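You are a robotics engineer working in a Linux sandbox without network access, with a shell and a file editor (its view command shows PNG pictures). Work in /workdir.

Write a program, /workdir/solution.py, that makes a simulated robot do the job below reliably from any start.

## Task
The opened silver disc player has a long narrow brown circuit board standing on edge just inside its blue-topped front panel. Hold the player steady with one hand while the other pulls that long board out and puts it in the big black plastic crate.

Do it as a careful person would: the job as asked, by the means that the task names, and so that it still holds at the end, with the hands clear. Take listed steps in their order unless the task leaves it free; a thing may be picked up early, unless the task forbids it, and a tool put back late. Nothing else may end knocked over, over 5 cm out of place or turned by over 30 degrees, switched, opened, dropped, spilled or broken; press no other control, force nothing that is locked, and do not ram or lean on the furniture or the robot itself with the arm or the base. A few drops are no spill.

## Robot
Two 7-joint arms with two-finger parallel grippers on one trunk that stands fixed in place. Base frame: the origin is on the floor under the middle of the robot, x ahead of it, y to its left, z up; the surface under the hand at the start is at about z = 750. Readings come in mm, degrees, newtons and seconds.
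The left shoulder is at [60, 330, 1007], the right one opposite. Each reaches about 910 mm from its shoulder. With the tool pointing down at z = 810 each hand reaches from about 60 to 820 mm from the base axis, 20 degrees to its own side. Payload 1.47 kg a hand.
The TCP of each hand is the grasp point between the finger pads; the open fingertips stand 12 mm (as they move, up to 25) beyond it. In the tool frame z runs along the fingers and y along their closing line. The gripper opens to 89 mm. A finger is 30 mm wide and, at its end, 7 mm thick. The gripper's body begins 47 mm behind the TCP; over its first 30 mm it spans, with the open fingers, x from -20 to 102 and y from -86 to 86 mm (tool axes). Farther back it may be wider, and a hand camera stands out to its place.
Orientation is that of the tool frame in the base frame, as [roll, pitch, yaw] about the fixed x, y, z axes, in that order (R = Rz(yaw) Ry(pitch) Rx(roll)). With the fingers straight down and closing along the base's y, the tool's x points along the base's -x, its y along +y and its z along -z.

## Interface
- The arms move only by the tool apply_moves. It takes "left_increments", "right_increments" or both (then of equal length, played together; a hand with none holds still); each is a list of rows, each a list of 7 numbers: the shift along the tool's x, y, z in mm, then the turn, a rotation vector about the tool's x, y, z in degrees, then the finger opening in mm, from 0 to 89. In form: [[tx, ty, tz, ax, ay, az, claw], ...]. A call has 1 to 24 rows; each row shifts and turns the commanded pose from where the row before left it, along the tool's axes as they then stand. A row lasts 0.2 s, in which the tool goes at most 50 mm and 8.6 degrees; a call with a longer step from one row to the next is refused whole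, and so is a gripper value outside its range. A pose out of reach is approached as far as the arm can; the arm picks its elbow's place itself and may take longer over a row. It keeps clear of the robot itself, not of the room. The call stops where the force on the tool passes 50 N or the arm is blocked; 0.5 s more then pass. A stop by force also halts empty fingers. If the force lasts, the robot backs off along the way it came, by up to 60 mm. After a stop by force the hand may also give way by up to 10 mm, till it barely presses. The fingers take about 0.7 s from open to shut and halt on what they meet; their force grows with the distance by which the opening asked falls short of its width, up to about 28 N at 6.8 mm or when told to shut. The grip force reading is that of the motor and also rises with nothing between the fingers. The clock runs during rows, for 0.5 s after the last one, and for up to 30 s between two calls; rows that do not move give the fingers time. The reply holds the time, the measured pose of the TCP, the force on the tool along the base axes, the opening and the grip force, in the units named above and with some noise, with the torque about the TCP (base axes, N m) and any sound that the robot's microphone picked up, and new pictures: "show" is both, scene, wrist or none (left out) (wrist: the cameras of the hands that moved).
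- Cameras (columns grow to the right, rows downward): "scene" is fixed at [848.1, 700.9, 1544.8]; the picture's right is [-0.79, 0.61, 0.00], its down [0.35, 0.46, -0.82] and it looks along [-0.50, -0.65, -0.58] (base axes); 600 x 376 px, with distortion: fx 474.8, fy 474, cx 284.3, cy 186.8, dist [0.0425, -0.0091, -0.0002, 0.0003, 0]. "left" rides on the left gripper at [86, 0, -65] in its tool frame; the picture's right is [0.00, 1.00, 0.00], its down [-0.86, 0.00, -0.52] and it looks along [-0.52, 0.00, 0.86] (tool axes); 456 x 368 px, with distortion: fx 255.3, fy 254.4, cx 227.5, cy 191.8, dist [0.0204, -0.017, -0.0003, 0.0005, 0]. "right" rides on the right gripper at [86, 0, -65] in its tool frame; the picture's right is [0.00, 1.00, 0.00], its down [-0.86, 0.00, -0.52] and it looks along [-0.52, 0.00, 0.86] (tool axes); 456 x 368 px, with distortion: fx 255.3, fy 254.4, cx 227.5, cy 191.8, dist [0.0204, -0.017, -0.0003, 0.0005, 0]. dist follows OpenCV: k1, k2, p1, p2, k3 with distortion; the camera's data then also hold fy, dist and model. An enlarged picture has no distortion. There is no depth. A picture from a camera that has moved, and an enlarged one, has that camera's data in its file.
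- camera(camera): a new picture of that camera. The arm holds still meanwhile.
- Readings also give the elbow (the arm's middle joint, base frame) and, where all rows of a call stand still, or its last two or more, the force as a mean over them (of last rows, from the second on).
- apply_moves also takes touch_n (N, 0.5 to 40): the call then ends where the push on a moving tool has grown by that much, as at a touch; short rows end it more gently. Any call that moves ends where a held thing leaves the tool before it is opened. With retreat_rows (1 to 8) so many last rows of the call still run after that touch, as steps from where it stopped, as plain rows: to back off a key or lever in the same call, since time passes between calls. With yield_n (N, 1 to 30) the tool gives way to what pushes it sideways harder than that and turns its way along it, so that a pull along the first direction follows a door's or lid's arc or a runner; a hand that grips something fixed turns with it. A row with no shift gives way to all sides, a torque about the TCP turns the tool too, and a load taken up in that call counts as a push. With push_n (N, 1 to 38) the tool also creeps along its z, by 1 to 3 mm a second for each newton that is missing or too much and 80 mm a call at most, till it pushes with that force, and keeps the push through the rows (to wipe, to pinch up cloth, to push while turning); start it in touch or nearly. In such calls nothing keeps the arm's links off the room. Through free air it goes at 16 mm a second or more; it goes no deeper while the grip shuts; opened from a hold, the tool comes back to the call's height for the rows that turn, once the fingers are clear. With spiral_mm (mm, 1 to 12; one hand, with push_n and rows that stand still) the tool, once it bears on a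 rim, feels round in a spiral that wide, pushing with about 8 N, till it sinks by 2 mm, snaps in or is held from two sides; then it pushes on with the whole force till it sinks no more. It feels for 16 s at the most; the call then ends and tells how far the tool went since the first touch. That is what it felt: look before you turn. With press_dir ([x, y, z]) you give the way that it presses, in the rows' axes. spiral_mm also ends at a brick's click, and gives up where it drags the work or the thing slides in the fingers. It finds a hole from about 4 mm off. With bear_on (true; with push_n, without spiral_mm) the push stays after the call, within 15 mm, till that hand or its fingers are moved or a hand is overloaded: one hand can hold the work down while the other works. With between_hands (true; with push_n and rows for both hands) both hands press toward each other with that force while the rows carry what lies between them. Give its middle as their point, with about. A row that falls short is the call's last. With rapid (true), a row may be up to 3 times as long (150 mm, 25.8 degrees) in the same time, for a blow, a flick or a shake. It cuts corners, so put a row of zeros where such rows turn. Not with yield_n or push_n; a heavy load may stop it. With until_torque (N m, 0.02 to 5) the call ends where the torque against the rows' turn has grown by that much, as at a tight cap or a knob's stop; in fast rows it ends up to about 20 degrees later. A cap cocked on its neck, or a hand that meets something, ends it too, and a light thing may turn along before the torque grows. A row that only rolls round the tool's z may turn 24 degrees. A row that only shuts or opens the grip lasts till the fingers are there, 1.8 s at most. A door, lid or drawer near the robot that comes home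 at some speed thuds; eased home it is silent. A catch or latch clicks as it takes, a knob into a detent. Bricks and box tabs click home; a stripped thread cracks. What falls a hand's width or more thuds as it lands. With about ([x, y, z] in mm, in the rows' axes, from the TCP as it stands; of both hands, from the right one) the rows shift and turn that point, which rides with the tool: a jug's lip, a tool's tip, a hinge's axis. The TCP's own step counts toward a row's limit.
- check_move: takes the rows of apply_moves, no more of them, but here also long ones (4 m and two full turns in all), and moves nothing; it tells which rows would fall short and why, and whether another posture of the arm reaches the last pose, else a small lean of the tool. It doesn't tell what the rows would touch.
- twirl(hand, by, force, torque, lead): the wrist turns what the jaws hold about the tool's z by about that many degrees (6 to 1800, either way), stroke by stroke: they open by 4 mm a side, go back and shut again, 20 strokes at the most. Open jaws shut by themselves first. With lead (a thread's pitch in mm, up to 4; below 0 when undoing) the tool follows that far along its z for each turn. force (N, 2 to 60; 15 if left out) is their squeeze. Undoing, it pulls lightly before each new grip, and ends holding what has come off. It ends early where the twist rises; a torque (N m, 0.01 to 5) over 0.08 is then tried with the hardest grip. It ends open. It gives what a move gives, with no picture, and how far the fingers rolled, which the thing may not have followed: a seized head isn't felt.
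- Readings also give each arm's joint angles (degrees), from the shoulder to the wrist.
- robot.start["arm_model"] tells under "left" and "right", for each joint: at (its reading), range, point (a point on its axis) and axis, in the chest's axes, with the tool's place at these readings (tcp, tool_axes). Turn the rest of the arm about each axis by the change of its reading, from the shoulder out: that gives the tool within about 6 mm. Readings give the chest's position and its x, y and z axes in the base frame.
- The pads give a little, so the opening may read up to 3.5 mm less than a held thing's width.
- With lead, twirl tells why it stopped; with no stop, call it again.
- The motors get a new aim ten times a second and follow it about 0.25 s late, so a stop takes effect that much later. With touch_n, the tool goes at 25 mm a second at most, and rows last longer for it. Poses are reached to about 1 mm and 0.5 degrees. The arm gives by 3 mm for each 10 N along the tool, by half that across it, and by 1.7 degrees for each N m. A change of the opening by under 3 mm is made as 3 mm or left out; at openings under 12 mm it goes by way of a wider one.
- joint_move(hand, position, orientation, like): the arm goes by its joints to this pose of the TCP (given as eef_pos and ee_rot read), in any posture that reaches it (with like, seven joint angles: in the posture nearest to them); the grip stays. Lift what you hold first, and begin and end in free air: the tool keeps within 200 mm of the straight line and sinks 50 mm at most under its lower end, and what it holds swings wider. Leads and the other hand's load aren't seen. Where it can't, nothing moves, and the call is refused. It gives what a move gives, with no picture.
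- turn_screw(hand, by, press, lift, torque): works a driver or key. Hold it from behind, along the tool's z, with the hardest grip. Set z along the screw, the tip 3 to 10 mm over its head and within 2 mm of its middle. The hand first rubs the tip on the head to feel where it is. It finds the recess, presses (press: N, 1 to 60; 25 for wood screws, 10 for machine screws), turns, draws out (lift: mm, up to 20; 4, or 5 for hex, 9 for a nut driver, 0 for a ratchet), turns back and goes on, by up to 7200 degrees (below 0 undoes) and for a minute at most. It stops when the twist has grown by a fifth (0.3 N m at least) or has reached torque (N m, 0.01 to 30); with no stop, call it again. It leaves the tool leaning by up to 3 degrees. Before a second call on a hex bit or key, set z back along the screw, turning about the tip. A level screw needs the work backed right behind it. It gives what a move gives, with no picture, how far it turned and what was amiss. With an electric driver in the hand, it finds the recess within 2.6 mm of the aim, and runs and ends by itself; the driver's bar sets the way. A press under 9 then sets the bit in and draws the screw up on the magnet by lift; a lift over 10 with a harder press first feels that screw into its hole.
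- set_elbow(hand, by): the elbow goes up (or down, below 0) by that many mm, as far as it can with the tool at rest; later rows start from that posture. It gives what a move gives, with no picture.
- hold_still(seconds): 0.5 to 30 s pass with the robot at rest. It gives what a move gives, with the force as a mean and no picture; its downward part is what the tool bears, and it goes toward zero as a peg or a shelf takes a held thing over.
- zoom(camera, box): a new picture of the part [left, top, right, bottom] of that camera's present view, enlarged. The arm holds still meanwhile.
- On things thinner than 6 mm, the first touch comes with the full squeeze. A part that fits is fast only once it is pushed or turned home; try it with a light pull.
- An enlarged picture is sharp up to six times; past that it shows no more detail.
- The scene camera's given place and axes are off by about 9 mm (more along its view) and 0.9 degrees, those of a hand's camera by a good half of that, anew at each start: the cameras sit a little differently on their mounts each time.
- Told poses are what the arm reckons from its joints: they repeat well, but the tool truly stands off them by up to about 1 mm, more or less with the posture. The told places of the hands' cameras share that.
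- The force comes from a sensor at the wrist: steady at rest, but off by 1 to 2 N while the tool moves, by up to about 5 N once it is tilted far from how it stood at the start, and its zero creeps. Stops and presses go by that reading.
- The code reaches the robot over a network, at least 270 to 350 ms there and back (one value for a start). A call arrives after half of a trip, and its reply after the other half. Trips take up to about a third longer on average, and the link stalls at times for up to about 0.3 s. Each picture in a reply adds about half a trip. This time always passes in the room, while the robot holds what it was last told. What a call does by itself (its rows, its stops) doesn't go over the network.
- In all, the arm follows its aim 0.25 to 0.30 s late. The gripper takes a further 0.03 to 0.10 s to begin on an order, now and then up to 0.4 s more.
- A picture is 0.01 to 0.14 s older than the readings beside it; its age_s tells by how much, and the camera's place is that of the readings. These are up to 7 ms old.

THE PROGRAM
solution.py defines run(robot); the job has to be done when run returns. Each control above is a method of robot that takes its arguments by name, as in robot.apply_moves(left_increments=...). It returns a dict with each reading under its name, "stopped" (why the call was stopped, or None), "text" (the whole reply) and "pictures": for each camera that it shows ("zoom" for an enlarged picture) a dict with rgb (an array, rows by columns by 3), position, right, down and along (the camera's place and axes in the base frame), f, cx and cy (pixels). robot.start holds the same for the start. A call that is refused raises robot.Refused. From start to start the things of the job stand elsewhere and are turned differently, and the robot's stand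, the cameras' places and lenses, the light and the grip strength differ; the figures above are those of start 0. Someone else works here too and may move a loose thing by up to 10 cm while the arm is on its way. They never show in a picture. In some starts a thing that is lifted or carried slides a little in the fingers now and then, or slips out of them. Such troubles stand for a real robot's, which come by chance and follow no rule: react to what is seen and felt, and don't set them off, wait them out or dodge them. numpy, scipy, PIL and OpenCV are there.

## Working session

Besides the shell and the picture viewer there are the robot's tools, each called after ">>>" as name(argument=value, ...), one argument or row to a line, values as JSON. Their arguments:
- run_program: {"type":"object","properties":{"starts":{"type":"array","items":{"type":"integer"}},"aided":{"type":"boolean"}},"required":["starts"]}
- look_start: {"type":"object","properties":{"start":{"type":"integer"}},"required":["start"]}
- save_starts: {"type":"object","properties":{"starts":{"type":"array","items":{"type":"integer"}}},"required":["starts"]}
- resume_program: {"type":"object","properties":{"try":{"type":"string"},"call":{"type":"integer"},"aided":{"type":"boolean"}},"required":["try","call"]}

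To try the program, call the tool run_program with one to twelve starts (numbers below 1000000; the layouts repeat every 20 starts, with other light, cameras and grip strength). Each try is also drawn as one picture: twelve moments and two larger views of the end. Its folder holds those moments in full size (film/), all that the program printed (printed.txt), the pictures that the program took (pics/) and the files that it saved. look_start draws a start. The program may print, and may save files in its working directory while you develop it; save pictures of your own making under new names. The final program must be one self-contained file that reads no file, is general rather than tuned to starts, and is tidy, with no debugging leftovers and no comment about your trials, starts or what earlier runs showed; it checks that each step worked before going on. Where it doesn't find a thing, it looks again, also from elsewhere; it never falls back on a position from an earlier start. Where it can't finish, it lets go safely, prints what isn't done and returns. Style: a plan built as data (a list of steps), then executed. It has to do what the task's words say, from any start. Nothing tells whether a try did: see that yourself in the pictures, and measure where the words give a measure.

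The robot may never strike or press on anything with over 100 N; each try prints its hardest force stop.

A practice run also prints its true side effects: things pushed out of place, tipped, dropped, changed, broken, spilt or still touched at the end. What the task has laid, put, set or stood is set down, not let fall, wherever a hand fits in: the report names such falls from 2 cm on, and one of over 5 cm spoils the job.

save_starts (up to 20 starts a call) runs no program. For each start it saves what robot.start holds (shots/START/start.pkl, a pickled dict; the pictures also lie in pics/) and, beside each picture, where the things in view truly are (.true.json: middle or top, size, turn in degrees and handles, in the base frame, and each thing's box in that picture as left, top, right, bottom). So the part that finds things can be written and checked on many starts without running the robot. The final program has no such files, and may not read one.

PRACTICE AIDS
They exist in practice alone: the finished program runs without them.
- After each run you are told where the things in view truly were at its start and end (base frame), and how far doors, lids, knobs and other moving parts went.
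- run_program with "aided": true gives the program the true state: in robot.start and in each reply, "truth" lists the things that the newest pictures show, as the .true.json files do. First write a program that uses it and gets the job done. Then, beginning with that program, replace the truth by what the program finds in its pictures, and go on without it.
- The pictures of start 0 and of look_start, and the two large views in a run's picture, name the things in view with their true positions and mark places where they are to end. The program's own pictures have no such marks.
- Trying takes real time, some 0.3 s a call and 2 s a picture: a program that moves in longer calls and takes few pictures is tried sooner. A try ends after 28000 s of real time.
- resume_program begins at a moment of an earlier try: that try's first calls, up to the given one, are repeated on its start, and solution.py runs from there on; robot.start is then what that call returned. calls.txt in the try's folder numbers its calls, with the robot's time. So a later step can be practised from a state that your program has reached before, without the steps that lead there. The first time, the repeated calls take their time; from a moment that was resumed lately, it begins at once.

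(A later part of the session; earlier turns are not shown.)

```bash
cd /workdir && cat mk.sh && wc -l src/*.py && cat src/h_job.py
```

```text
#!/bin/bash
cd /workdir; cat src/[a-h]_*.py > solution.py; for f in "$@"; do cat dev/$f.py >> solution.py; done; python -m pyflakes solution.py 2>/dev/null | head; python -c "import ast;ast.parse(open('solution.py').read())"
   16 src/a_head.py
   80 src/b_geom.py
   38 src/c_models.py
  250 src/d_vision.py
   99 src/e_room.py
  262 src/f_plan.py
  158 src/g_hand.py
  400 src/h_job.py
 1303 total


# ---------------------------------------------------------------- the steps

class Job:
    """What is known and decided so far."""

    def __init__(self, robot):
        self.robot = robot
        readings = dict(robot.start)
        self.hands = [Hand(robot, name, readings) for name in ("left", "right")]
        self.player, self.crate = Standing(PLAYER), Standing(CRATE)
        self.worker = self.hands[1]
        self.hold = None           # where the holding hand pinches the player
        self.loose = None          # the board's pose once it has left its slot
        self.board_views = []
        self.grip = self.route = self.unloaded = None
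        self.carrying = False
        self.missed = []           # grips that did not work out
        self.slid_to = []          # where the board has been dragged to

    def other(self, hand):
        return self.hands[hand is self.hands[0]]

    @property
    def holder(self):
        return self.other(self.worker)

    @property
    def slot(self):
        return self.player.pose @ SLOT

    @property
    def board(self):
        return self.loose or self.slot

    def board_behind_panel(self):
        return np.all(np.less(self.board.gap(self.slot), (30, MOST_LEAN)))

    def on_crate_side(self, hand):
        return hand.side * (self.crate.pose.p[1] - self.player.pose.p[1]) > 0

    def board_slid_down(self):
        distance, lean = self.board.gap(self.slot)
        return distance < 35 and MOST_LEAN <= lean < 76

    def board_hemmed_in(self):
        return self.grip is None and abs(self.board.R[2, 2]) > 0.5

    def holder_in_the_way(self):
        return self.hold and (self.on_crate_side(self.holder) or self.route.goal is self.player)


CLOSE_UP = (0, 15, 300), (-110, 15, 300)
SURVEY = (0, 3, 350), (0, 28, 350), (-80, 22, 350)


def scene_view(robot):
    return View(robot.camera(camera="scene")["pictures"]["scene"], Mount(6.0, 0.6))


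def look_round(job, place, sides):
    """Pictures of a place from several sides of the player."""
    return [job.worker.look_at(place, job.player.pose.yaw + aside, lean, distance)
            for aside, lean, distance in sides]


def find_things(job):
    views = [scene_view(job.robot)] + [hand.look() for hand in job.hands]
    for thing, view in itertools.product((job.player, job.crate), views):
        thing.follow(view)
    move_clear(job)
    for thing in (job.crate, job.player):
        places = [np.array([x, y, TABLE]) for x in (400, 600) for y in (200, -200, 500, -500)]
        for place in places if thing.pose is None else [thing.pose.p, *places]:
            hand = job.hands[0 if place[1] > 0 else 1]
            found = thing.follow(hand.look_at(place, -60 * hand.side, 5, 450))
            hand.stand_by()
            if found:
                break
        else:
            raise Setback(f"the {thing.model.name} is not to be seen")


def share_work(job):
    """The hand on the crate's side takes the board, unless the other has a much better grip."""
    job.grip = None
    able = [hand for hand in sorted(job.hands, key=job.on_crate_side, reverse=True)
            if not job.board_behind_panel() or choose_hold(job.other(hand), job.player.pose)]
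    plan_grip(job, able)


def plan_grip(job, hands):
    chosen = choose_grip(hands, job.board, job.player, job.crate, job.missed)
    if chosen is None:
        raise Setback("there is no way to take the board from where it is")
    job.worker, job.grip, job.route = chosen


def hold_player(job):
    hand, player = job.holder, job.player
    leave_player(job)
    if not player.follow(hand.look_at(player.pose.p, hand.pose.yaw, 10)):
        raise Setback("the player is not where it stood")
    spot = choose_hold(hand, player.pose)
    if spot is None:
        raise Setback("the player's rear wall is out of reach")
    hand.opening = 20.0
    hand.move(hand.within_reach(spot.backed(190)))
    before = player.pose
    if player.follow(hand.look()) and max(player.pose.gap(before)) > 6:
        raise Setback("the player has been moved")
    job.hold = spot
    hand.move(spot.backed(100), spot.backed(50), pace=25)
    if hand.move(spot, touch_n=4):
        raise Setback("a finger met something beside the rear wall")
    unloaded = hand.force
    hand.shut(gives=True)
    if not 0.5 < hand.width < 6:
        raise Setback("the fingers have no hold on the rear wall")
    hand.press_down(18)
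    if (hand.force - unloaded)[2] < 10:
        raise Setback("the hand does not bear on the player")


def measure_board(job):
    """Views from different sides also tell how the camera sits on the hand."""
    job.board_views = look_round(job, job.board.p, SURVEY if job.loose else CLOSE_UP)
    seen = any([job.player.follow(view) for view in job.board_views])
    if job.loose:
        job.loose, agree = fit(job.board_views, BOARD, job.loose)
        seen = sorted(agree)[-2] >= BOARD.proof
    if not seen:
        raise Setback("the board is not where it was")


def grip_board(job):
    hand = job.worker
    plan_grip(job, [hand])
    grip, on_board = job.grip, job.board.inverse() @ job.grip.pose
    job.missed.append(grip.pose)
    hand.opening = 89.0
    hand.move(*way_in(hand, grip.pose)[:2])
    view = hand.look()
    job.player.follow(view, learn=True)
    if job.loose:
        job.loose, _ = fit([*job.board_views, view], BOARD, job.loose)
    pose = job.board @ on_board
    if max(pose.gap(grip.pose)) > 12:
        job.missed.pop()
        raise Setback("the board has been moved")
    hand.opening = grip.opening
    hand.move(*way_in(hand, pose)[1:])
    if hand.move(pose, touch_n=3) and hand.pose.gap(pose)[0] > grip.slack:
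        raise Setback("a finger met something on the way to the board")
    job.unloaded = hand.force
    hand.shut(gives=grip.on_loop)
    if not grip.widths[0] < hand.width < grip.widths[1]:
        raise Setback("the fingers did not get the board")
    job.missed.pop()
    job.carrying = True


def tip_board_up(job):
    """A board that has slid down the panel like a ladder goes back the same way. Lifted as it
    lies, its lower edge would lever the player's green board off."""
    hand, board = job.worker, job.board
    steeper = board.turned(Y, 20)
    sunk = board(19 * X) - steeper(19 * X)
    job.loose = steeper.shifted(sunk * [-1, -1, 1] + 4 * Z)
    hand.move(job.loose @ board.inverse() @ hand.pose, pace=1.5)
    check_grip(job)


def pull_board(job):
    """Pulls straight up until the board is free, then lifts it clear of the player's panel."""
    hand = job.worker
    start = hand.pose
    for steps_left in reversed(range(8)):
        hand.push(6 * Z, 4)
        check_grip(job)
        if job.hold and job.holder.width < 0.5:
            raise Setback("the player has slipped out of the holding hand")
        pull, rise = (job.unloaded - hand.force)[2], hand.pose.p[2] - start.p[2]
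        if pull < 3 and rise > 10:
            break
        if pull > (40 if job.hold else 8) or rise > 20 or not steps_left:
            hand.move(start, pace=3)
            job.missed.append(job.grip.pose)
            raise Setback("the board is caught")
    off_panel = start.shifted(4 * job.board.R[:, 2])
    hand.move(*(hand.within_reach(off_panel.shifted(up * Z), spare)
                for up, spare in ((35, 0), (75, 12))), pace=8)
    check_grip(job)


def leave_player(job):
    """A holding arm that lies across the way to the crate keeps low until it is out from
    under the other arm."""
    hand = job.holder
    let_go_of_player(job)
    if job.hold and job.on_crate_side(hand):
        inward = hand.inward(job.hold)
        hand.move(job.hold.shifted(100 * inward).at_height(ABOVE_PLAYER),
                  job.hold.shifted(180 * inward).at_height(ABOVE_CRATE))
    hand.stand_by()
    job.hold = None


def choose_route(job):
    hand = job.worker
    options = (best_route(routes, hand, hand.pose, job.grip, job.player, job.crate)
               for routes in routes_for(job.grip))
    job.route = next(filter(None, options), None)
    if job.route is None:
        raise Setback("there is no way to set it down as it is held")


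def lift_board(job):
    hand = job.worker
    hand.move(*way_up(hand, hand.pose, job.grip, job.route), pace=20)
    watch_board(job)


def carry_board(job):
    hand, goal = job.worker, job.route.goal
    aimed_at = goal.pose
    hand.move(aimed_at @ job.route.stations[0], pace=25)
    view = watch_board(job)
    if goal is job.player or goal.still_there(view):
        return
    if not (goal.follow(view) or goal.follow(scene_view(job.robot))):
        raise Setback("the crate is not to be seen")
    if max(goal.pose.gap(aimed_at)) > 15:
        raise Setback("the crate has been moved")


def set_board_down(job):
    hand = job.worker
    over, entered, inside, down = (job.route.goal.pose @ pose for pose in job.route.stations)
    hand.move(over.shifted(-15 * Z), pace=20)
    if hand.move(entered, inside, touch_n=4):
        raise Setback("something is in the way")
    touched = hand.move(down.shifted(-40 * Z), touch_n=2.5)
    if hand.pose.p[2] > down.p[2] + 12:
        touched = hand.move(down.shifted(-40 * Z), touch_n=6)
    if not touched or hand.pose.p[2] > down.p[2] + 40:
        raise Setback("it did not come to rest")
    hand.push(-2 * Z, 1)
    let_go_of_board(job, wider=10)


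def slide_board(job):
    """Drags a board that no grip fits round away from what it lies next to."""
    chosen = choose_slide(job.hands, job.board, job.player, job.crate, job.slid_to)
    if chosen is None:
        raise Setback("there is no room for a fingertip on it")
    job.worker, start, end = chosen
    job.slid_to.append(end)
    hand = job.worker
    hand.opening = NEARLY_SHUT
    hand.move(*way_in(hand, start))
    if not hand.move(start.shifted(-10 * Z), touch_n=2) or hand.pose.gap(start)[0] > 12:
        raise Setback("the fingertips did not come down on it")
    hand.push(end.p - start.p, 12, push_n=4)


def let_go(job):
    """Whatever the fingers still hold is lowered until it touches something, and let go there."""
    hand = job.worker
    if job.carrying and hand.width > job.grip.widths[0]:
        hand.move(hand.pose.at_height(TABLE + 10), touch_n=4)
    let_go_of_board(job)
    if job.hold:
        hand.stand_by()
    leave_player(job)


def locate_board(job):
    """Looks for the board wherever it may have come to lie."""
    between = (job.slot.p + job.crate.pose.p) / 2
    for place in (job.board.p, job.crate.pose.p, job.slot.p, between):
        views = look_round(job, np.array([*place[:2], TABLE + 15]), SURVEY)
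        for thing in (job.player, job.crate):
            thing.follow(views[0])
        found = find_board(views, job.slot)
        if found:
            job.loose = None if np.all(np.less(found.gap(job.slot), (6, 12))) else found
            return
    raise Setback("it is not to be seen")


def move_clear(job):
    for hand in job.hands:
        hand.stand_by()


def check_result(job):
    outline = job.board(corners(BOARD.faces[0]))
    if not within_crate(outline, job.crate.pose, spare=10) or outline[:, 2].max() > RIM:
        raise Setback("it lies elsewhere")


def check_grip(job):
    if job.worker.width < job.grip.widths[0]:
        raise Slipped("the board has slipped out of the fingers")


def watch_board(job):
    """Checks that the board sits in the fingers as it did; gives the picture taken for that."""
    check_grip(job)
    hand, grip = job.worker, job.grip
    view = hand.look()
    swung = grip.on_loop and find_swing(view, hand.pose, grip.in_hand, job.player.pose)
    if swung:
        job.grip = grip._replace(in_hand=swung)
        raise Setback("the board has swung in the fingers")
    return view


def let_go_of_board(job, wider=0):
    hand = job.worker
    if job.carrying:
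        job.loose, job.carrying = hand.pose @ job.grip.in_hand, False
    if hand.opening == 0:
        hand.open(job.grip.opening + wider)
    hand.withdraw(ABOVE_CRATE)


def let_go_of_player(job):
    hand = job.holder
    if hand.opening == 0:
        if hand.width > 0.5:
            hand.press_down(1)
        hand.open(20.0)
    hand.withdraw(ABOVE_PLAYER)


# ---------------------------------------------------------------- the plan

# after_setback names the step to go on with when this one does not work out;
# needed tells whether the step applies.
Step = namedtuple("Step", "name action after_setback needed", defaults=[lambda job: True])
FIND, SHARE = "find the player and the crate", "share the work between the hands"
HOLD, ROUTE = "hold the player", "choose a route"
SLIDE, LET_GO = "slide the board to where it can be gripped", "let go"
LOCATE, CLEAR = "find the board again", "move the hands clear"
PLAN = [
    Step(FIND, find_things, FIND),
    Step(SHARE, share_work, SLIDE),
    Step(HOLD, hold_player, HOLD, Job.board_behind_panel),
    Step("measure where the board is", measure_board, LET_GO),
    Step("grip the board", grip_board, LET_GO),
    Step("tip the board up", tip_board_up, LET_GO, Job.board_slid_down),
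    Step("pull the board out", pull_board, LET_GO),
    Step(ROUTE, choose_route, LET_GO, lambda job: job.route is None),
    Step("clear the way", leave_player, ROUTE, Job.holder_in_the_way),
    Step("lift the board", lift_board, ROUTE),
    Step("carry the board", carry_board, ROUTE),
    Step("set the board down", set_board_down, ROUTE),
    Step(SLIDE, slide_board, LET_GO, Job.board_hemmed_in),
    Step(LET_GO, let_go, LET_GO),
    Step(LOCATE, locate_board, LOCATE),
    Step(CLEAR, move_clear, CLEAR),
    Step("see the board in the crate", check_result, SHARE),
]
MOST_SETBACKS = 4
MOST_ROUNDS = 12


def give_up(job):
    try:
        let_go(job)
        move_clear(job)
    except (Setback, job.robot.Refused) as trouble:
        print(f"Could not let go and move clear: {trouble}.")


def run(robot):
    job = Job(robot)
    names = [step.name for step in PLAN]
    setbacks, rounds, index = Counter(), 1, 0
    while index < len(PLAN):
        step = PLAN[index]
        try:
            if step.needed(job):
                step.action(job)
            index += 1
        except (Setback, robot.Refused) as trouble:
            print(f"Could not {step.name}: {trouble}.")
            job.route = None
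            index = names.index(LET_GO if isinstance(trouble, Slipped) else step.after_setback)
            setbacks[step.name] += 1
            if step is PLAN[-1]:
                setbacks, rounds = Counter(), rounds + 1
            if setbacks[step.name] > MOST_SETBACKS or rounds > MOST_ROUNDS:
                give_up(job)
                print(f"Not done: could not {step.name}; the board may not be in the crate.")
                return
    print("Done: the board lies in the crate.")
```

```bash
cd /workdir && cat src/a_head.py src/g_hand.py src/f_plan.py
```

```text
"""Pull the long board out of the opened disc player and set it down in the crate.

One hand pinches a wall of the player and presses it onto the table. The board stands too
close behind the front panel for a finger, so the other hand takes it by the stiff loop of
wire at its end. Lengths are in mm, angles in degrees, poses in the base frame.
"""
import itertools
from collections import Counter, namedtuple

import cv2
import numpy as np
from scipy.spatial.transform import Rotation

X, Y, Z = np.eye(3)
TABLE = 750.0



# ---------------------------------------------------------------- the hands

class Setback(Exception):
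    """A step did not work out."""


class Slipped(Setback):
    """The board is no longer in the fingers."""


class Hand:
    """One arm with its gripper and its camera."""

    CAMERA, CAMERA_TILT = np.array([86.0, 0.0, -65.0]), 31.0
    WRIST_BACK, WRIST_ASIDE, LONGEST_STRETCH = 247.0, 76.0, 642.0
    EASY_POSTURE = [0, -27, -25, 115, -10, 90, -69]

    def __init__(self, robot, name, readings):
        self.robot, self.name, self.readings = robot, name, readings
        self.side = 1 if name == "left" else -1
        chest = Pose(readings["chest position"], np.transpose(readings["chest axes"]))
        self.shoulder = chest(readings["arm_model"][name]["point"][0])
        self.standby = pointing_down([350, 520 * self.side, 1120], -45 * self.side)
        self.mount = Mount(4.0, 0.4)
        self.opening = 89.0
        self.longest = self.LONGEST_STRETCH

    @property
    def pose(self):
        turned = Rotation.from_euler("xyz", self.readings[f"{self.name}_ee_rot"], degrees=True)
        return Pose(self.readings[f"{self.name}_eef_pos"], turned.as_matrix())

    @property
    def width(self):
        return self.readings[f"{self.name}_gripper_width"]

    @property
    def force(self):
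        return np.array(self.readings[f"{self.name}_force"], float)

    def twist(self, pose):
        """The tool's heading against the arm's, counted within the wrist's one turn."""
        bearing = heading(pose.backed(self.WRIST_BACK).p - self.shoulder)
        return wrap(pose.yaw - bearing + 20 * self.side) - 20 * self.side

    def reaches(self, pose, spare=0.0):
        x, y, z = pose.backed(self.WRIST_BACK).inverse()(self.shoulder)
        stretch = np.hypot(np.hypot(x, y) - self.WRIST_ASIDE, z)
        return 200 < stretch < self.longest - spare and abs(self.twist(pose) + 15 * self.side) < 155

    def inward(self, pose):
        """The level direction from the pose toward the shoulder."""
        return unit((self.shoulder - pose.p) * [1, 1, 0])

    def within_reach(self, pose, spare=12.0):
        """The pose, drawn toward the shoulder until the arm reaches it with some to spare."""
        drawn = (pose.shifted(distance * self.inward(pose)) for distance in range(0, 200, 3))
        return next((nearer for nearer in drawn if self.reaches(nearer, spare)), pose)

    def rising(self, pose, rise):
        """Poses that go up as straight as the reach allows."""
        return [self.within_reach(pose.shifted(max(rise, 0) * part / 3 * Z)) for part in (1, 2, 3)]

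    def way(self, a, b, pace):
        """Poses along the straight line from a to b that never turn the wrist past its stop."""
        spin = self.twist(b) - self.twist(a)
        spin += wrap(b.yaw - a.yaw - spin)
        rest = rotation_vector(a.R.T @ turn(Z, -spin) @ b.R)
        count = int(max(a.gap(b)[0] / pace, (abs(spin) + np.linalg.norm(rest)) / 7.5)) + 1
        return [Pose(a.p + (b.p - a.p) * share, turn(Z, spin * share) @ a.R @ turn(rest, share))
                for share in np.arange(1, count + 1) / count]

    def play(self, steps, **options):
        """Plays shifts and turns in the tool's axes; tells whether a touch ended them."""
        rows = [[*map(float, step), float(self.opening)] for step in steps]
        for first in range(0, len(rows), 24):
            increments = {f"{self.name}_increments": rows[first:first + 24]}
            self.readings.update(self.robot.apply_moves(**increments, **options))
            stop = self.readings["stopped"]
            if stop and "left the tool" in stop:
                raise Slipped("the board has slipped out of the fingers")
            if stop and "as much as was asked" not in stop:
                raise Setback(stop)
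            if stop:
                return True
        return False

    def move(self, *goals, pace=40.0, **options):
        """Goes through the goals; tells whether a touch stopped it on the way."""
        poses = [self.pose]
        for goal in goals:
            poses += self.way(poses[-1], goal, pace)
        steps = [np.r_[a.inverse()(b.p), rotation_vector(a.R.T @ b.R)]
                 for a, b in zip(poses, poses[1:])]
        touched = self.play(steps, **options)
        if not touched and np.any(np.greater(self.pose.gap(goals[-1]), (10, 5))):
            self.unbind()
            raise Setback(f"the {self.name} hand did not get where it was sent")
        return touched

    def unbind(self):
        """The posture wanders as the arm works, until a joint runs into its stop. It gets free
        with a higher elbow and less stretch."""
        self.readings.update(self.robot.set_elbow(hand=self.name, by=300))
        self.longest -= 15

    def stand_by(self):
        """Goes aside and takes an easy posture."""
        self.longest = self.LONGEST_STRETCH
        if max(self.pose.gap(self.standby)) > 5:
            self.move(self.standby)
            angles = Rotation.from_matrix(self.standby.R).as_euler("xyz", degrees=True)
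            self.readings.update(self.robot.joint_move(
                hand=self.name, position=self.standby.p.tolist(), orientation=angles.tolist(),
                like=self.EASY_POSTURE))

    def push(self, shift, rows, **options):
        """Shifts the aim, whether or not the hand can follow."""
        self.play([np.r_[shift @ self.pose.R / rows, 0, 0, 0]] * rows, **options)

    def press_down(self, force):
        """Presses with that force, and goes on pressing after the call."""
        down = list(map(float, -Z @ self.pose.R))
        self.play(np.zeros((8, 6)), push_n=force, press_dir=down, bear_on=True)

    def open(self, opening):
        self.opening = opening
        self.play(np.zeros((2, 6)))

    def shut(self, gives):
        """Shuts the fingers; a hand that gives centres itself on what they meet."""
        self.opening = 0.0
        if gives:
            self.play(np.zeros((12, 6)), yield_n=1)
        else:
            self.play(np.zeros((4, 6)))

    def withdraw(self, height):
        """Backs out along the fingers, then rises to that height."""
        if self.pose.p[2] < height - 25:
            self.move(self.within_reach(self.pose.backed(25), spare=0), pace=8)
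            self.move(*self.rising(self.pose, height - self.pose.p[2]), pace=25)

    def look(self):
        return View(self.robot.camera(camera=self.name)["pictures"][self.name], self.mount)

    def look_at(self, target, yaw, lean, distance=350.0):
        """Takes a picture of the target from about the side of that yaw, leaning by so much."""
        bearing = heading(target - self.shoulder)
        pose = pointing_down(target, bearing + np.clip(wrap(yaw - bearing), -120, 120),
                             self.CAMERA_TILT - lean)
        sight = pose.turned(Y, -self.CAMERA_TILT).R[:, 2]
        pose = pose.shifted(-distance * sight - pose.R @ self.CAMERA)
        self.opening = 89.0
        self.move(self.within_reach(pose.at_height(max(pose.p[2], ABOVE_CRATE))))
        return self.look()


# ---------------------------------------------------------------- choosing a grip

# widths: what the gripper may read when it holds; slack: how far short a touch may stop it;
# in_hand: the held board's pose in the tool's frame; firm: whether it will do for a long way.
Grip = namedtuple("Grip", "merit pose opening widths slack on_loop in_hand firm", defaults=[True])
ON_LOOP = Pose([-13, -162, 20], np.column_stack([LOOP_WAY, np.cross(X, LOOP_WAY), X]))
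MOST_LEAN = 56
NEARLY_SHUT = 4.0


def pinched(tool, board):
    """The loop in the tool's frame, and how far inside the pads' outline each point of it lies."""
    wire = tool.inverse()(board(LOOP))
    return wire, np.minimum(15 - np.abs(wire[:, 0]), 25 - wire[:, 2])


def loop_grip(tool, board, rolled, solids):
    """The pinch of the loop near that pose, which turns the board as rolled is turned, or None.
    It is the firmer the more wire it covers and the more that wire bends between the pads."""
    wire, cover = pinched(tool, board)
    if np.clip(cover, 0, 8).sum() < 30:
        return None
    between = wire[cover > -LOOP_THICKNESS / 2, 1]
    opening = max(14.0, np.ptp(between) + LOOP_THICKNESS + 7)
    tool = tool.shifted(tool.R[:, 1] * (between.min() + between.max()) / 2)
    room = min(clearance(tool(fingers(opening)), *solids, (board, SLAB_BOXES)),
               clearance(tool(fingers(LOOP_THICKNESS)), (board, SLAB_BOXES)))
    pivot = LOOP[cover > 0].mean(axis=0)
    held = rolled.shifted(board(pivot) - rolled(pivot))
    wire, cover = pinched(tool, held)
    bite = np.clip(cover, 0, 8).sum()
    if room < 1 or bite < 30:
        return None
    bend = np.sqrt(abs(np.linalg.eigvalsh(np.cov(wire[cover > 0, ::2].T))[0]))
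    merit = min(bite, 110) + 25 * min(bend, 2.2) + 15 * min(room, 3) - opening
    return Grip(merit, tool, opening, (2, 7), 5, True, tool.inverse() @ held)


def loop_grips(board, solids):
    """Pinches of the wire loop by its flat sides. A board that only leans may also be gripped
    as if it stood upright; the pinch then rolls it up, which costs some of its hold."""
    lean = round(np.degrees(np.arctan2(board.R[2, 2], -board.R[2, 0])))
    for roll, tilt in itertools.product({0, lean if abs(lean) < MOST_LEAN else 0},
                                        (30, *range(25, -315, -10))):
        rolled = board.turned(Y, roll)
        on_loop = Pose(board(ON_LOOP.p), rolled.R @ ON_LOOP.R).turned(Y, tilt)
        if on_loop.R[2, 2] > -0.7:
            continue
        grips = [loop_grip(on_loop.shifted(on_loop.R @ [aside, 0, -back]), board, rolled, solids)
                 for aside in np.arange(-12, 12.1, 1.5) for back in range(6, 21, 2)]
        if any(grips):
            best = max(filter(None, grips), key=lambda grip: grip.merit)
            roomiest = max((best.pose.shifted(off * best.pose.R[:, 1]) for off in (0, -1, 1)),
                           key=lambda pose: clearance(pose(fingers(best.opening)), *solids))
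            for half_turn in (0, 180):
                yield best._replace(merit=best.merit - abs(tilt - 25) / 2 - half_turn / 10,
                                    pose=roomiest.turned(Z, half_turn), firm=abs(roll) < 28,
                                    in_hand=Pose([0, 0, 0], turn(Z, half_turn)) @ best.in_hand)


def edge_grips(board, solids):
    """Pinches across the width of a board that lies about flat, square to it or leaning."""
    face_up = board if board.R[2, 2] > 0 else board.turned(Y, 180)
    if face_up.R[2, 2] < np.cos(np.radians(45)):
        return
    for along, quarter_turn in itertools.product(range(-120, 121, 30), (-90, 90)):
        on_face = Pose(face_up([0, along, 0]), face_up.R).turned(X, 180).turned(Z, quarter_turn)
        grips = []
        for lean, (opening, depth) in itertools.product((0, -15, 15), ((49.0, 6.0), (45.0, 4.0))):
            reach = depth + 19 * abs(np.sin(np.radians(lean)))
            pose = on_face.turned(X, lean).backed(tip_length(opening) - reach)
            above, below = (clearance(pose.backed(back)(fingers(opening)), *solids)
                            for back in (depth + 2, 0))
            free_below = below > 1 and pose(fingers(opening))[:, 2].min() > TABLE
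            if above > 1.5 and (lean == 0 or free_below):
                merit = 300 + opening + 8 * np.clip(below, -2, 3) - abs(lean) - abs(along) / 3
                grips.append(Grip(merit, pose, opening, (33, 41), depth + 4, False,
                                  pose.inverse() @ board))
        yield from sorted(grips, key=lambda grip: grip.merit)[-1:]


def face_grips(board, solids):
    """Pinches of the faces of a board that stands on edge with room on both sides."""
    upright = board if board.R[2, 0] < 0 else board.turned(Z, 180)
    if upright.R[2, 0] > -np.cos(np.radians(50)):
        return
    for along, half_turn in itertools.product(range(-120, 121, 30), (0, 180)):
        on_edge = Pose(upright([-19, along, 0]), upright.R[:, [1, 2, 0]]).turned(Z, half_turn)
        grips = []
        for opening, depth in itertools.product((14.0, 20.0), (12, 20)):
            pose = on_edge.backed(tip_length(opening) - depth)
            room = clearance(pose(fingers(opening)), *solids)
            if room > 2:
                merit = 270 + opening + depth + 3 * min(room, 8) - abs(along) / 3
                grips.append(Grip(merit, pose, opening, (0.5, 5), depth - 8, False,
                                  pose.inverse() @ board))
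        yield from sorted(grips, key=lambda grip: grip.merit)[-1:]


def way_in(hand, pose):
    """Poses that lead from above the crate's rim to just short of a grip."""
    ahead = hand.within_reach(pose.backed(120), spare=0)
    high = hand.within_reach(ahead.at_height(max(ahead.p[2], ABOVE_CRATE)))
    return [high, ahead, pose.backed(45)]


def gets_to(hand, goal, solids):
    """Whether the hand can come down to that pose and go up again without meeting anything."""
    high, ahead, short = way_in(hand, goal)
    lift = hand.rising(goal, ABOVE_CRATE - goal.p[2])
    if not all(map(hand.reaches, [high, ahead, short, goal, *lift])):
        return False
    open_hand = np.vstack([HAND_BODY, fingers(89)])
    return (all(clearance(pose(open_hand), *solids) > 8 for pose in hand.way(high, ahead, 20))
            and all(clearance(pose(HAND_BODY), *solids) > 4
                    for pose in [*hand.way(ahead, goal, 20), *hand.way(goal, lift[-1], 20)]))


def choose_grip(hands, board, player, crate, missed=()):
    """The hand, the grip and the route by which the board gets to the crate best, or None.
    The first of the hands and of the routes is preferred; grips that have missed are avoided."""
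    solids = (player.pose, PLAYER_BOXES), (crate.pose, CRATE_BOXES)

    def worth(choice):
        hand, grip, routes = choice
        misses = sum(grip.pose.gap(pose)[0] < 40 and grip.pose.R[:, 2] @ pose.R[:, 2] > 0.992
                     for pose in missed)
        rank = hands.index(hand) + routes_for(grip).index(routes)
        return grip.merit - 100 * misses - 50 * rank - 0.05 * abs(hand.twist(grip.pose))

    grips = [grip for kind in (edge_grips, face_grips, loop_grips) for grip in kind(board, solids)]
    choices = [(hand, grip, routes) for hand, grip in itertools.product(hands, grips)
               if gets_to(hand, grip.pose, solids) for routes in routes_for(grip)]
    for hand, grip, routes in sorted(choices, key=worth, reverse=True):
        route = best_route(routes, hand, grip.pose, grip, player, crate)
        if route:
            return hand, grip, route
    return None


def choose_slide(hands, board, player, crate, tried):
    """The hand, and the poses from which and to which its fingertips drag a board that lies
    about flat, so that a grip has the most room there; or None."""
    solids = (player.pose, PLAYER_BOXES), (crate.pose, CRATE_BOXES)
    sides = heading(board.R[:, 1]) + np.arange(0, 360, 90)
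    slides = []
    for along, yaw, way in itertools.product(range(-120, 121, 30), sides, sides):
        middle = pointing_down(board(along * Y), yaw).backed(tip_length(NEARLY_SHUT))
        start, end = (middle.shifted(far * turn(Z, way) @ X) for far in (3, 27))
        spare = min(clearance(pose(fingers(NEARLY_SHUT)), *solids) for pose in (start, end))
        if spare > 1.5:
            room = clearance(pointing_down(end.p, sides[0])(fingers(49)), *solids)
            repeats = sum(np.linalg.norm(end.p - earlier.p) < 15 for earlier in tried)
            merit = min(room, 20) + min(spare, 6) / 2 - abs(along) / 30 - 30 * repeats
            slides.append((merit, start, end))
    slides.sort(key=lambda slide: -slide[0])
    return next(((hand, start, end) for (_, start, end), hand in itertools.product(slides, hands)
                 if gets_to(hand, start, solids) and hand.reaches(end)), None)


def choose_hold(hand, player):
    """Where this hand pinches the player's rear wall: as near to the loop's end as it gets
    without crossing the other arm, and no deeper than the red lead and the sockets allow."""
    crosses = hand.side * player.R[1, 1] > 0
    places = [(-125, 43), (10, 50), (125, 62)][int(crosses):]
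    spots = (pointing_down(player([101, y, z]), player.yaw - 90 * np.sign(y), tilt)
             for y, z in places for tilt in (0, 22, -22))
    return next((spot for spot in spots
                 if hand.reaches(spot, spare=5) and hand.reaches(spot.backed(100), spare=5)), None)


# ---------------------------------------------------------------- choosing a route

# goal: the thing that takes the board; height: how high the board's lowest point travels;
# stations: the tool's poses over the goal, entering it, inside it and down, in the goal's frame.
Route = namedtuple("Route", "goal height stations")


def layings(board):
    """Orientations with the board's length level: spun about the vertical and rolled a little."""
    along = board.R[:, 1]
    level = turn(unit(np.cross(Z, along)), np.degrees(np.arcsin(along[2]))) @ board.R
    rolled = [level @ turn(Y, roll) for roll in (-24, -12, 0, 12, 24)]
    return [turn(Z, spin) @ axes for spin in range(-180, 180, 3) for axes in rolled]


def into_crate(hand, board, grip, player, crate):
    """Ways to lay the board on the crate's floor, each with its merit."""
    load = grip.in_hand(BOARD_SHAPE)
    everything = np.vstack([load, fingers(grip.opening)[::5], HAND_BODY])

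    def centred(pose, points):
        local = crate.pose.inverse()(pose(points))
        return pose.shifted(crate.pose.R @ ((local.min(0) + local.max(0)) * [-0.5, -0.5, 0]))

    def room(points):
        return clearance(points, (crate.pose, CRATE_BOXES))

    for laid in layings(board):
        down = Pose(crate.pose.p, laid) @ grip.in_hand.inverse()
        down = down.shifted((CRATE_FLOOR - down(everything)[:, 2].min()) * Z)
        sunk = everything[down(everything)[:, 2] < RIM + 15]
        down = centred(down, sunk)
        if not hand.reaches(down) or not within_crate(down(sunk), crate.pose):
            continue
        shifts = [[0, 0, 0]] + [7 * turn(Z, way) @ X for way in range(0, 360, 45)]
        down = max((down.shifted(shift) for shift in shifts), key=lambda pose: room(pose(sunk)))
        entry = centred(down, load)
        entered = entry.shifted((RIM - entry(load)[:, 2].max()) * Z)
        over = entry.shifted((RIM + HEADROOM - entry(load)[:, 2].min()) * Z)
        stations = [over, entered, down.at_height(entered.p[2] - 25), down]
        least = min(room(pose(everything)) for pose in stations[1:])
        if least > 6:
            yield min(least, 60) + 10 * laid[2, 2], Route(crate, RIM + HEADROOM, stations)


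def across_player(hand, board, grip, player, crate):
    """Ways to lay the board across the player's walls, where its edges are free for a better
    grip, each with its merit."""
    solids = (player.pose, PLAYER_BOXES), (crate.pose, CRATE_BOXES)
    whole_hand = np.vstack([HAND_BODY, fingers(grip.opening + 10)])
    for laid in layings(board):
        crossing = abs(laid[:, 1] @ player.pose.R[:, 0])
        if abs(laid[2, 2]) > 0.3 and crossing > 0.85:
            lying = Pose(player.pose([-4, 0, PLAYER_TOP - TABLE + 19 * abs(laid[2, 0])]), laid)
            down = lying @ grip.in_hand.inverse()
            stations = [down.shifted(up * Z) for up in (HEADROOM, 32, 24, 0)]
            if all(clearance(pose(whole_hand), *solids) > 10 for pose in stations):
                merit = 20 * (abs(laid[2, 2]) + crossing)
                yield merit, Route(player, PLAYER_TOP + HEADROOM, stations)


def routes_for(grip):
    return (into_crate, across_player) if grip.firm else (across_player, into_crate)


def way_up(hand, tool, grip, route):
    """Poses that lift the held board to the height at which it travels."""
    return hand.rising(tool, route.height - (tool @ grip.in_hand)(BOARD_SHAPE)[:, 2].min())


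def best_route(routes, hand, tool, grip, player, crate):
    """The best of those routes that the hand can follow from the tool's pose, or None."""
    def worth(option):
        merit, route = option
        return merit - 0.04 * abs(hand.twist(route.stations[-1]) - hand.twist(tool))

    moved = np.vstack([grip.in_hand(BOARD_SHAPE), HAND_BODY])
    for _, route in sorted(routes(hand, tool @ grip.in_hand, grip, player, crate), key=worth)[::-1]:
        lift = way_up(hand, tool, grip, route)
        if route.goal is player:
            route.stations[0] = route.stations[0].at_height(max(route.stations[0].p[2], tool.p[2]))
        if not all(map(hand.reaches, lift + route.stations)):
            continue
        swept = np.array([pose(moved) for pose in hand.way(lift[-1], route.stations[0], 40)])
        if (swept[:, :len(BOARD_SHAPE), 0].min() > hand.shoulder[0] + 110
                and clearance(np.vstack(swept), (crate.pose, CRATE_BOXES)) > 10):
            frame = route.goal.pose.inverse()
            return route._replace(stations=[frame @ pose for pose in route.stations])
    return None
```

```bash
cd /workdir && cat src/b_geom.py src/c_models.py src/e_room.py; cat dev/seed.py dev/drop.py dev/f.sh dev/x7.py; ls runs 2>/dev/null | tail -20; ls
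```

```text
# ---------------------------------------------------------------- geometry

def turn(axis, degrees):
    return Rotation.from_rotvec(np.asarray(axis, float) * degrees, degrees=True).as_matrix()


def heading(vector):
    return float(np.degrees(np.arctan2(vector[1], vector[0])))


def wrap(degrees):
    return (degrees + 180.0) % 360.0 - 180.0


def unit(vector):
    return vector / np.maximum(np.linalg.norm(vector, axis=-1, keepdims=True), 1e-9)


def rotation_vector(matrix):
    return Rotation.from_matrix(matrix).as_rotvec(degrees=True)


def polyline(corners, spacing):
    """Evenly spaced points along a line through the corners."""
    corners = np.array(corners, float)
    lengths = np.r_[0, np.cumsum(np.linalg.norm(np.diff(corners, axis=0), axis=1))]
    places = np.arange(0, lengths[-1], spacing)
    return np.column_stack([np.interp(places, lengths, column) for column in corners.T])


class Pose:
    """A frame: its origin p, and its axes as the columns of R."""

    def __init__(self, p, R):
        self.p, self.R = np.array(p, float), np.array(R, float)

    def __call__(self, points):
        return np.asarray(points, float) @ self.R.T + self.p

    def __matmul__(self, other):
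        return Pose(self(other.p), self.R @ other.R)

    def inverse(self):
        return Pose(-self.p @ self.R, self.R.T)

    def shifted(self, shift):
        return Pose(self.p + shift, self.R)

    def turned(self, axis, degrees):
        """Turned about one of its own axes."""
        return Pose(self.p, self.R @ turn(axis, degrees))

    def nudged(self, step):
        """Shifted by step[:3] and turned about its origin by the rotation vector step[3:]."""
        return Pose(self.p + step[:3], turn(step[3:], 1) @ self.R)

    def backed(self, distance):
        return self.shifted(-distance * self.R[:, 2])

    def at_height(self, z):
        return self.shifted((z - self.p[2]) * Z)

    def gap(self, other):
        """The distance and the angle between two poses."""
        return (np.linalg.norm(other.p - self.p),
                np.linalg.norm(rotation_vector(self.R.T @ other.R)))

    @property
    def yaw(self):
        return heading(self.R[:, 0])


def pointing_down(point, yaw, tilt=0.0):
    """A tool pose with its x heading along yaw; a positive tilt swings the fingers that way."""
    return Pose(point, turn(Z, yaw) @ turn(X, 180) @ turn(Y, tilt))


def on_table(pose):
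    return Pose([*pose.p[:2], TABLE], turn(Z, pose.yaw))


# ---------------------------------------------------------------- what the things look like

# A level rectangle in a thing's own frame, and the cue that sets it off from what is round it.
Face = namedtuple("Face", "cue x y z")

# period: the turn after which it looks the same; freedom: how far a fit may shift and turn it;
# proof: how many edge points a picture must confirm for the thing to count as found.
Model = namedtuple("Model", "name faces period freedom proof")
STANDING = np.array([50.0, 50.0, 1.0, 0.05, 0.05, 10.0])
LOOSE = np.array([50.0, 50.0, 25.0, 30.0, 30.0, 10.0])

# The player's frame lies on the table under its middle; x runs from the front panel to the rear.
PLAYER = Model("disc player", [
    Face("blue", (-108, -88), (-175, 175), 56),
    Face("ochre", (-58, 77), (-157.5, -72.5), 11),
    Face("green", (-54, 66), (80, 160), 11),
], 360, STANDING, 40)

# The crate's frame lies on the table under its middle; x runs along its length.
CRATE = Model("crate", [
    Face("light", (-185, 185), (-148, -139), 172),
    Face("light", (-185, 185), (139, 148), 172),
    Face("light", (-198.5, -189), (-135, 135), 172),
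    Face("light", (189, 198.5), (-135, 135), 172),
    *(Face("dark", (x - 12.5, x + 12.5), (y - 12.5, y + 12.5), 13)
      for x in 42.6 * np.arange(-3.5, 4) for y in 48.4 * np.arange(-2, 3)),
], 180, STANDING, 120)

# The board's frame lies in its middle; z stands out of the face that carries the wire loop,
# y runs away from the loop's end, and x points to the edge that is lowest in the player.
BOARD = Model("board", [Face("ochre", (-19, 19), (-160, 160), 0)], 180, LOOSE, 16)
SLOT = Pose([-87, -4, 31], turn(Y, 90))
LOOP = polyline([[-8.5, -149, 1], [-21, -149, 1], [-26.5, -153, 6], [-21, -159.5, 17],
                 [-9, -163.5, 22], [1, -164, 22], [25, -163, 17]], 2.0)
LOOP_WAY = turn(X, 36) @ Z
LOOP_THICKNESS = 5.0


# ---------------------------------------------------------------- what is in the way

RIM, CRATE_FLOOR, CRATE_INSIDE = TABLE + 170, TABLE + 12, np.array([189.0, 139.0])
PLAYER_TOP, ABOVE_PLAYER, ABOVE_CRATE = TABLE + 56, TABLE + 130, RIM + 70
HEADROOM = 65.0

# Boxes as ranges of x, y and z in each thing's own frame.
PLAYER_BOXES = np.array([
    [(-108, -88), (-175, 175), (0, 56)], [(100, 102), (-175, 175), (0, 52)],
    [(-88, 102), (-175, -173), (0, 25)], [(-88, 102), (173, 175), (0, 40)],
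    [(-88, 102), (-175, 175), (0, 2)],
    [(-58, 77), (-158, -72), (0, 11)], [(-42, 72), (-157, -85), (0, 34)],
    [(-54, 66), (80, 160), (0, 11)], [(-42, 62), (85, 158), (0, 24)],
], float)
CRATE_BOXES = np.array([
    [(-200, -189), (-150, 150), (0, 170)], [(189, 200), (-150, 150), (0, 170)],
    [(-200, 200), (-150, -139), (0, 170)], [(-200, 200), (139, 150), (0, 170)],
    *([x, y, (0, 170)] for x in ((-200, -175), (175, 200)) for y in ((-150, -125), (125, 150))),
], float)
SLAB_BOXES = np.array([[(-19, 19), (-160, 160), (-1, 1)]], float)


def skin(box, spacing):
    """Points all over a box's surface."""
    axes = [np.linspace(a, b, int(np.ceil((b - a) / spacing)) + 1) for a, b in box]
    points = np.array(list(itertools.product(*axes)))
    return points[np.any((points == points.min(axis=0)) | (points == points.max(axis=0)), axis=1)]


BOARD_SHAPE = np.vstack([skin(SLAB_BOXES[0], 19), LOOP,
                         skin([(22, 28), (-167, -158), (12, 22)], 10)])
FINGER = np.vstack([skin([(-15, 15), (0, 7), (-41, 0)], 3.75),
                    skin([(-8, 8), (7, 14.5), (-41, -8)], 4),
                    skin([(-14, 14), (0, 17), (-55, -41)], 9),
                    *(polyline([[x, 15, -43], [x, 52, -78]], 5) for x in (-8, 8))])
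HAND_BODY = np.vstack([skin(box, 19) for box in (
    [(-27, 27), (-55, 55), (-75, -47)], [(-38, 38), (-55, 55), (-150, -60)],
    [(-70, -38), (-22, 22), (-125, -75)], [(70, 104), (-16, 16), (-82, -48)],
    [(-38, 38), (-38, 38), (-250, -150)])])


def tip_length(opening):
    """How far the fingertips stand beyond the TCP."""
    return 25.0 - 13.0 * (opening / 89.0) ** 2


def fingers(opening):
    finger = FINGER + [0, opening / 2, tip_length(opening)]
    return np.vstack([finger, finger * [1, -1, 1]])


def clearance(points, *solids):
    """The least distance from the points to the solids, each a pose with its boxes."""
    least = np.inf
    for pose, boxes in solids:
        local = pose.inverse()(points)[:, None]
        beyond = np.maximum(boxes[..., 0] - local, local - boxes[..., 1])
        distance = np.linalg.norm(np.maximum(beyond, 0), axis=2) + np.minimum(beyond.max(axis=2), 0)
        least = min(least, distance.min())
    return least


def within_crate(points, crate, spare=0.0):
    """Whether the points, seen from above, all lie inside the crate's walls."""
    return np.all(np.abs(crate.inverse()(points)[:, :2]) < CRATE_INSIDE + spare)


def find_swing(view, tool, in_hand, player):
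    """None while the picture shows the board about where it was gripped. Else its new place in
    the hand: its loop may have swung between the pads, and its far end may have sunk."""
    pieces = np.array([corners(BOARD.faces[0]._replace(y=(y, y + 20)))
                       for y in range(-160, 160, 20)])
    evidence = view.cues["ochre"] - 0.3
    fingertips = tool(fingers(8)[fingers(8)[:, 2] > -31])
    look_alikes = [player(corners(face, grow=10)) for face in PLAYER.faces if face.cue == "ochre"]
    for ignored in (fingertips, *look_alikes):
        cv2.fillConvexPoly(evidence, cv2.convexHull(np.int32(view.project(ignored))), 0)
    sinking = unit(np.cross(tool.R[2], in_hand.R[:, 1]))

    def swung(swing, sag):
        return Pose(15 * Z, turn(sinking, sag) @ turn(Y, swing)) @ in_hand.shifted(-15 * Z)

    def shown(angles):
        placed, mask = (tool @ swung(*angles))(pieces), np.zeros(evidence.shape, np.uint8)
        ahead = view.camera().inverse()(placed)[..., 2].min(axis=1) > 20
        for piece in np.int32(view.project(placed[ahead])):
            cv2.fillConvexPoly(mask, piece, 1)
        return np.sum(mask * evidence) - 8 * abs(angles[1])

    coarse = max(itertools.product(range(-140, 141, 4), range(0, 41, 4)), key=shown)
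    best = max(itertools.product(*(range(angle - 3, angle + 4) for angle in coarse)), key=shown)
    if shown(best) > max(shown((0, 0)), 0) + 400:
        far_end_moved = np.linalg.norm(swung(*best)(160 * Y) - in_hand(160 * Y))
        return swung(*best) if far_end_moved > HEADROOM - 15 else None
    if shown((0, 0)) < -1000:
        raise Slipped("the board is not to be seen in the fingers")
    return None

SEED, RANGE = 21, (35, 130)


# ---- development: forced drops (aided runs only)
import os as _os
def _truth(job, tag):
    T = job.robot.camera(camera=job.worker.name).get('truth') or []
    for t in (T['things'] if isinstance(T, dict) else T):
        if 'panel b' in t['name']:
            pts = job.board(BOARD_SHAPE); loc = job.board.inverse()(pts); c = job.board((loc.min(0) + loc.max(0)) / 2)
            _p('   TRUE', tag, t['centre'], t['yaw'], t['tilt'], 'est', c, round(np.degrees(np.arccos(-job.board.R[2, 0]))))
        elif any(k in t['name'] for k in ('logic', 'supply', 'disc pl')): _p('   T', t['name'][:8], t['centre'], t.get('yaw'), t.get('tilt'))
_state = {'n': 0}
_move = Hand.move
def _dropmove(s, *goals, **o):
    job = _state.get('job')
    if job and job.carrying and s is job.worker and _state['n'] == 0:
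        poses = [s.pose]
        for g in goals: poses += s.way(poses[-1], g, 5)
        for i, q in enumerate(poses[1:]):
            _state['d'] = _state.get('d', 12) + q.gap(poses[i])[0]
            if _state['d'] >= _state['at']:
                _state['n'] = 1; _move(s, q, **o); s.open(30); s.opening = 0; s.play(np.zeros((1, 6)))
                print('dropped at', round(_state['at']), s.pose.p)
                raise Slipped('forced')
    return _move(s, *goals, **o)
Hand.move = _dropmove
def _wrap2(st):
    def act(job):
        if 'job' not in _state:
            _state['job'] = job
            k = int(sum(job.robot.start['left_eef_pos']) * 10 + sum(job.robot.start['right_eef_pos']) * 10)
            _state['at'] = np.random.default_rng(k + SEED).uniform(*RANGE)
        try: st.action(job)
        finally:
            if st.name == LOCATE: _truth(job, '')
    return st._replace(action=act)
PLAN = [_wrap2(st) for st in PLAN]
#!/bin/bash
grep -v "  see crate" /workdir/runs/$1/log.txt | sed -E "s/stopped in row [0-9]+ \(\w+ hand\): the//; s/force on the tool changed.*/T/; s/J \[[^]]*\]//; s/'press_dir[^}]*//; s/ +/ /g; s/\[ /[/g; s/, /,/g; s/\{'(\w)\w+': ([0-9.]+)\}/\1\2/" | cut -c1-150 | awk '/^(find the board|measure|hold the)/{f=1;print;next} /^( board|grip| !!)/{f=0} !f' | grep -v -E "standby|^move the|^see the|T (power|green)|see disc"

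# ---- development: begin with a loose board, stop after the first set-down or slip
def _first(job):
    job.player.pose = Pose([*PL, 750], turn(Z, 124)); job.crate.pose = Pose([PL[0] + 16, PL[1] - 420.5, 750], np.eye(3))
    job.worker = job.hands[0]; locate_board(job); move_clear(job)
PLAN[0] = PLAN[0]._replace(action=_first)
MOST_ROUNDS = 1
052_start3
052_start4
052_start60
052_start80
053_start120
053_start5
053_start8
054_start80
055_start120
056_start80
057_start120
058_start7
059_start10
059_start11
059_start12
059_start15
059_start160
059_start17
059_start6
059_start9
dev
mk.sh
old
pics
runs
shots
solution.py
src
start0
```

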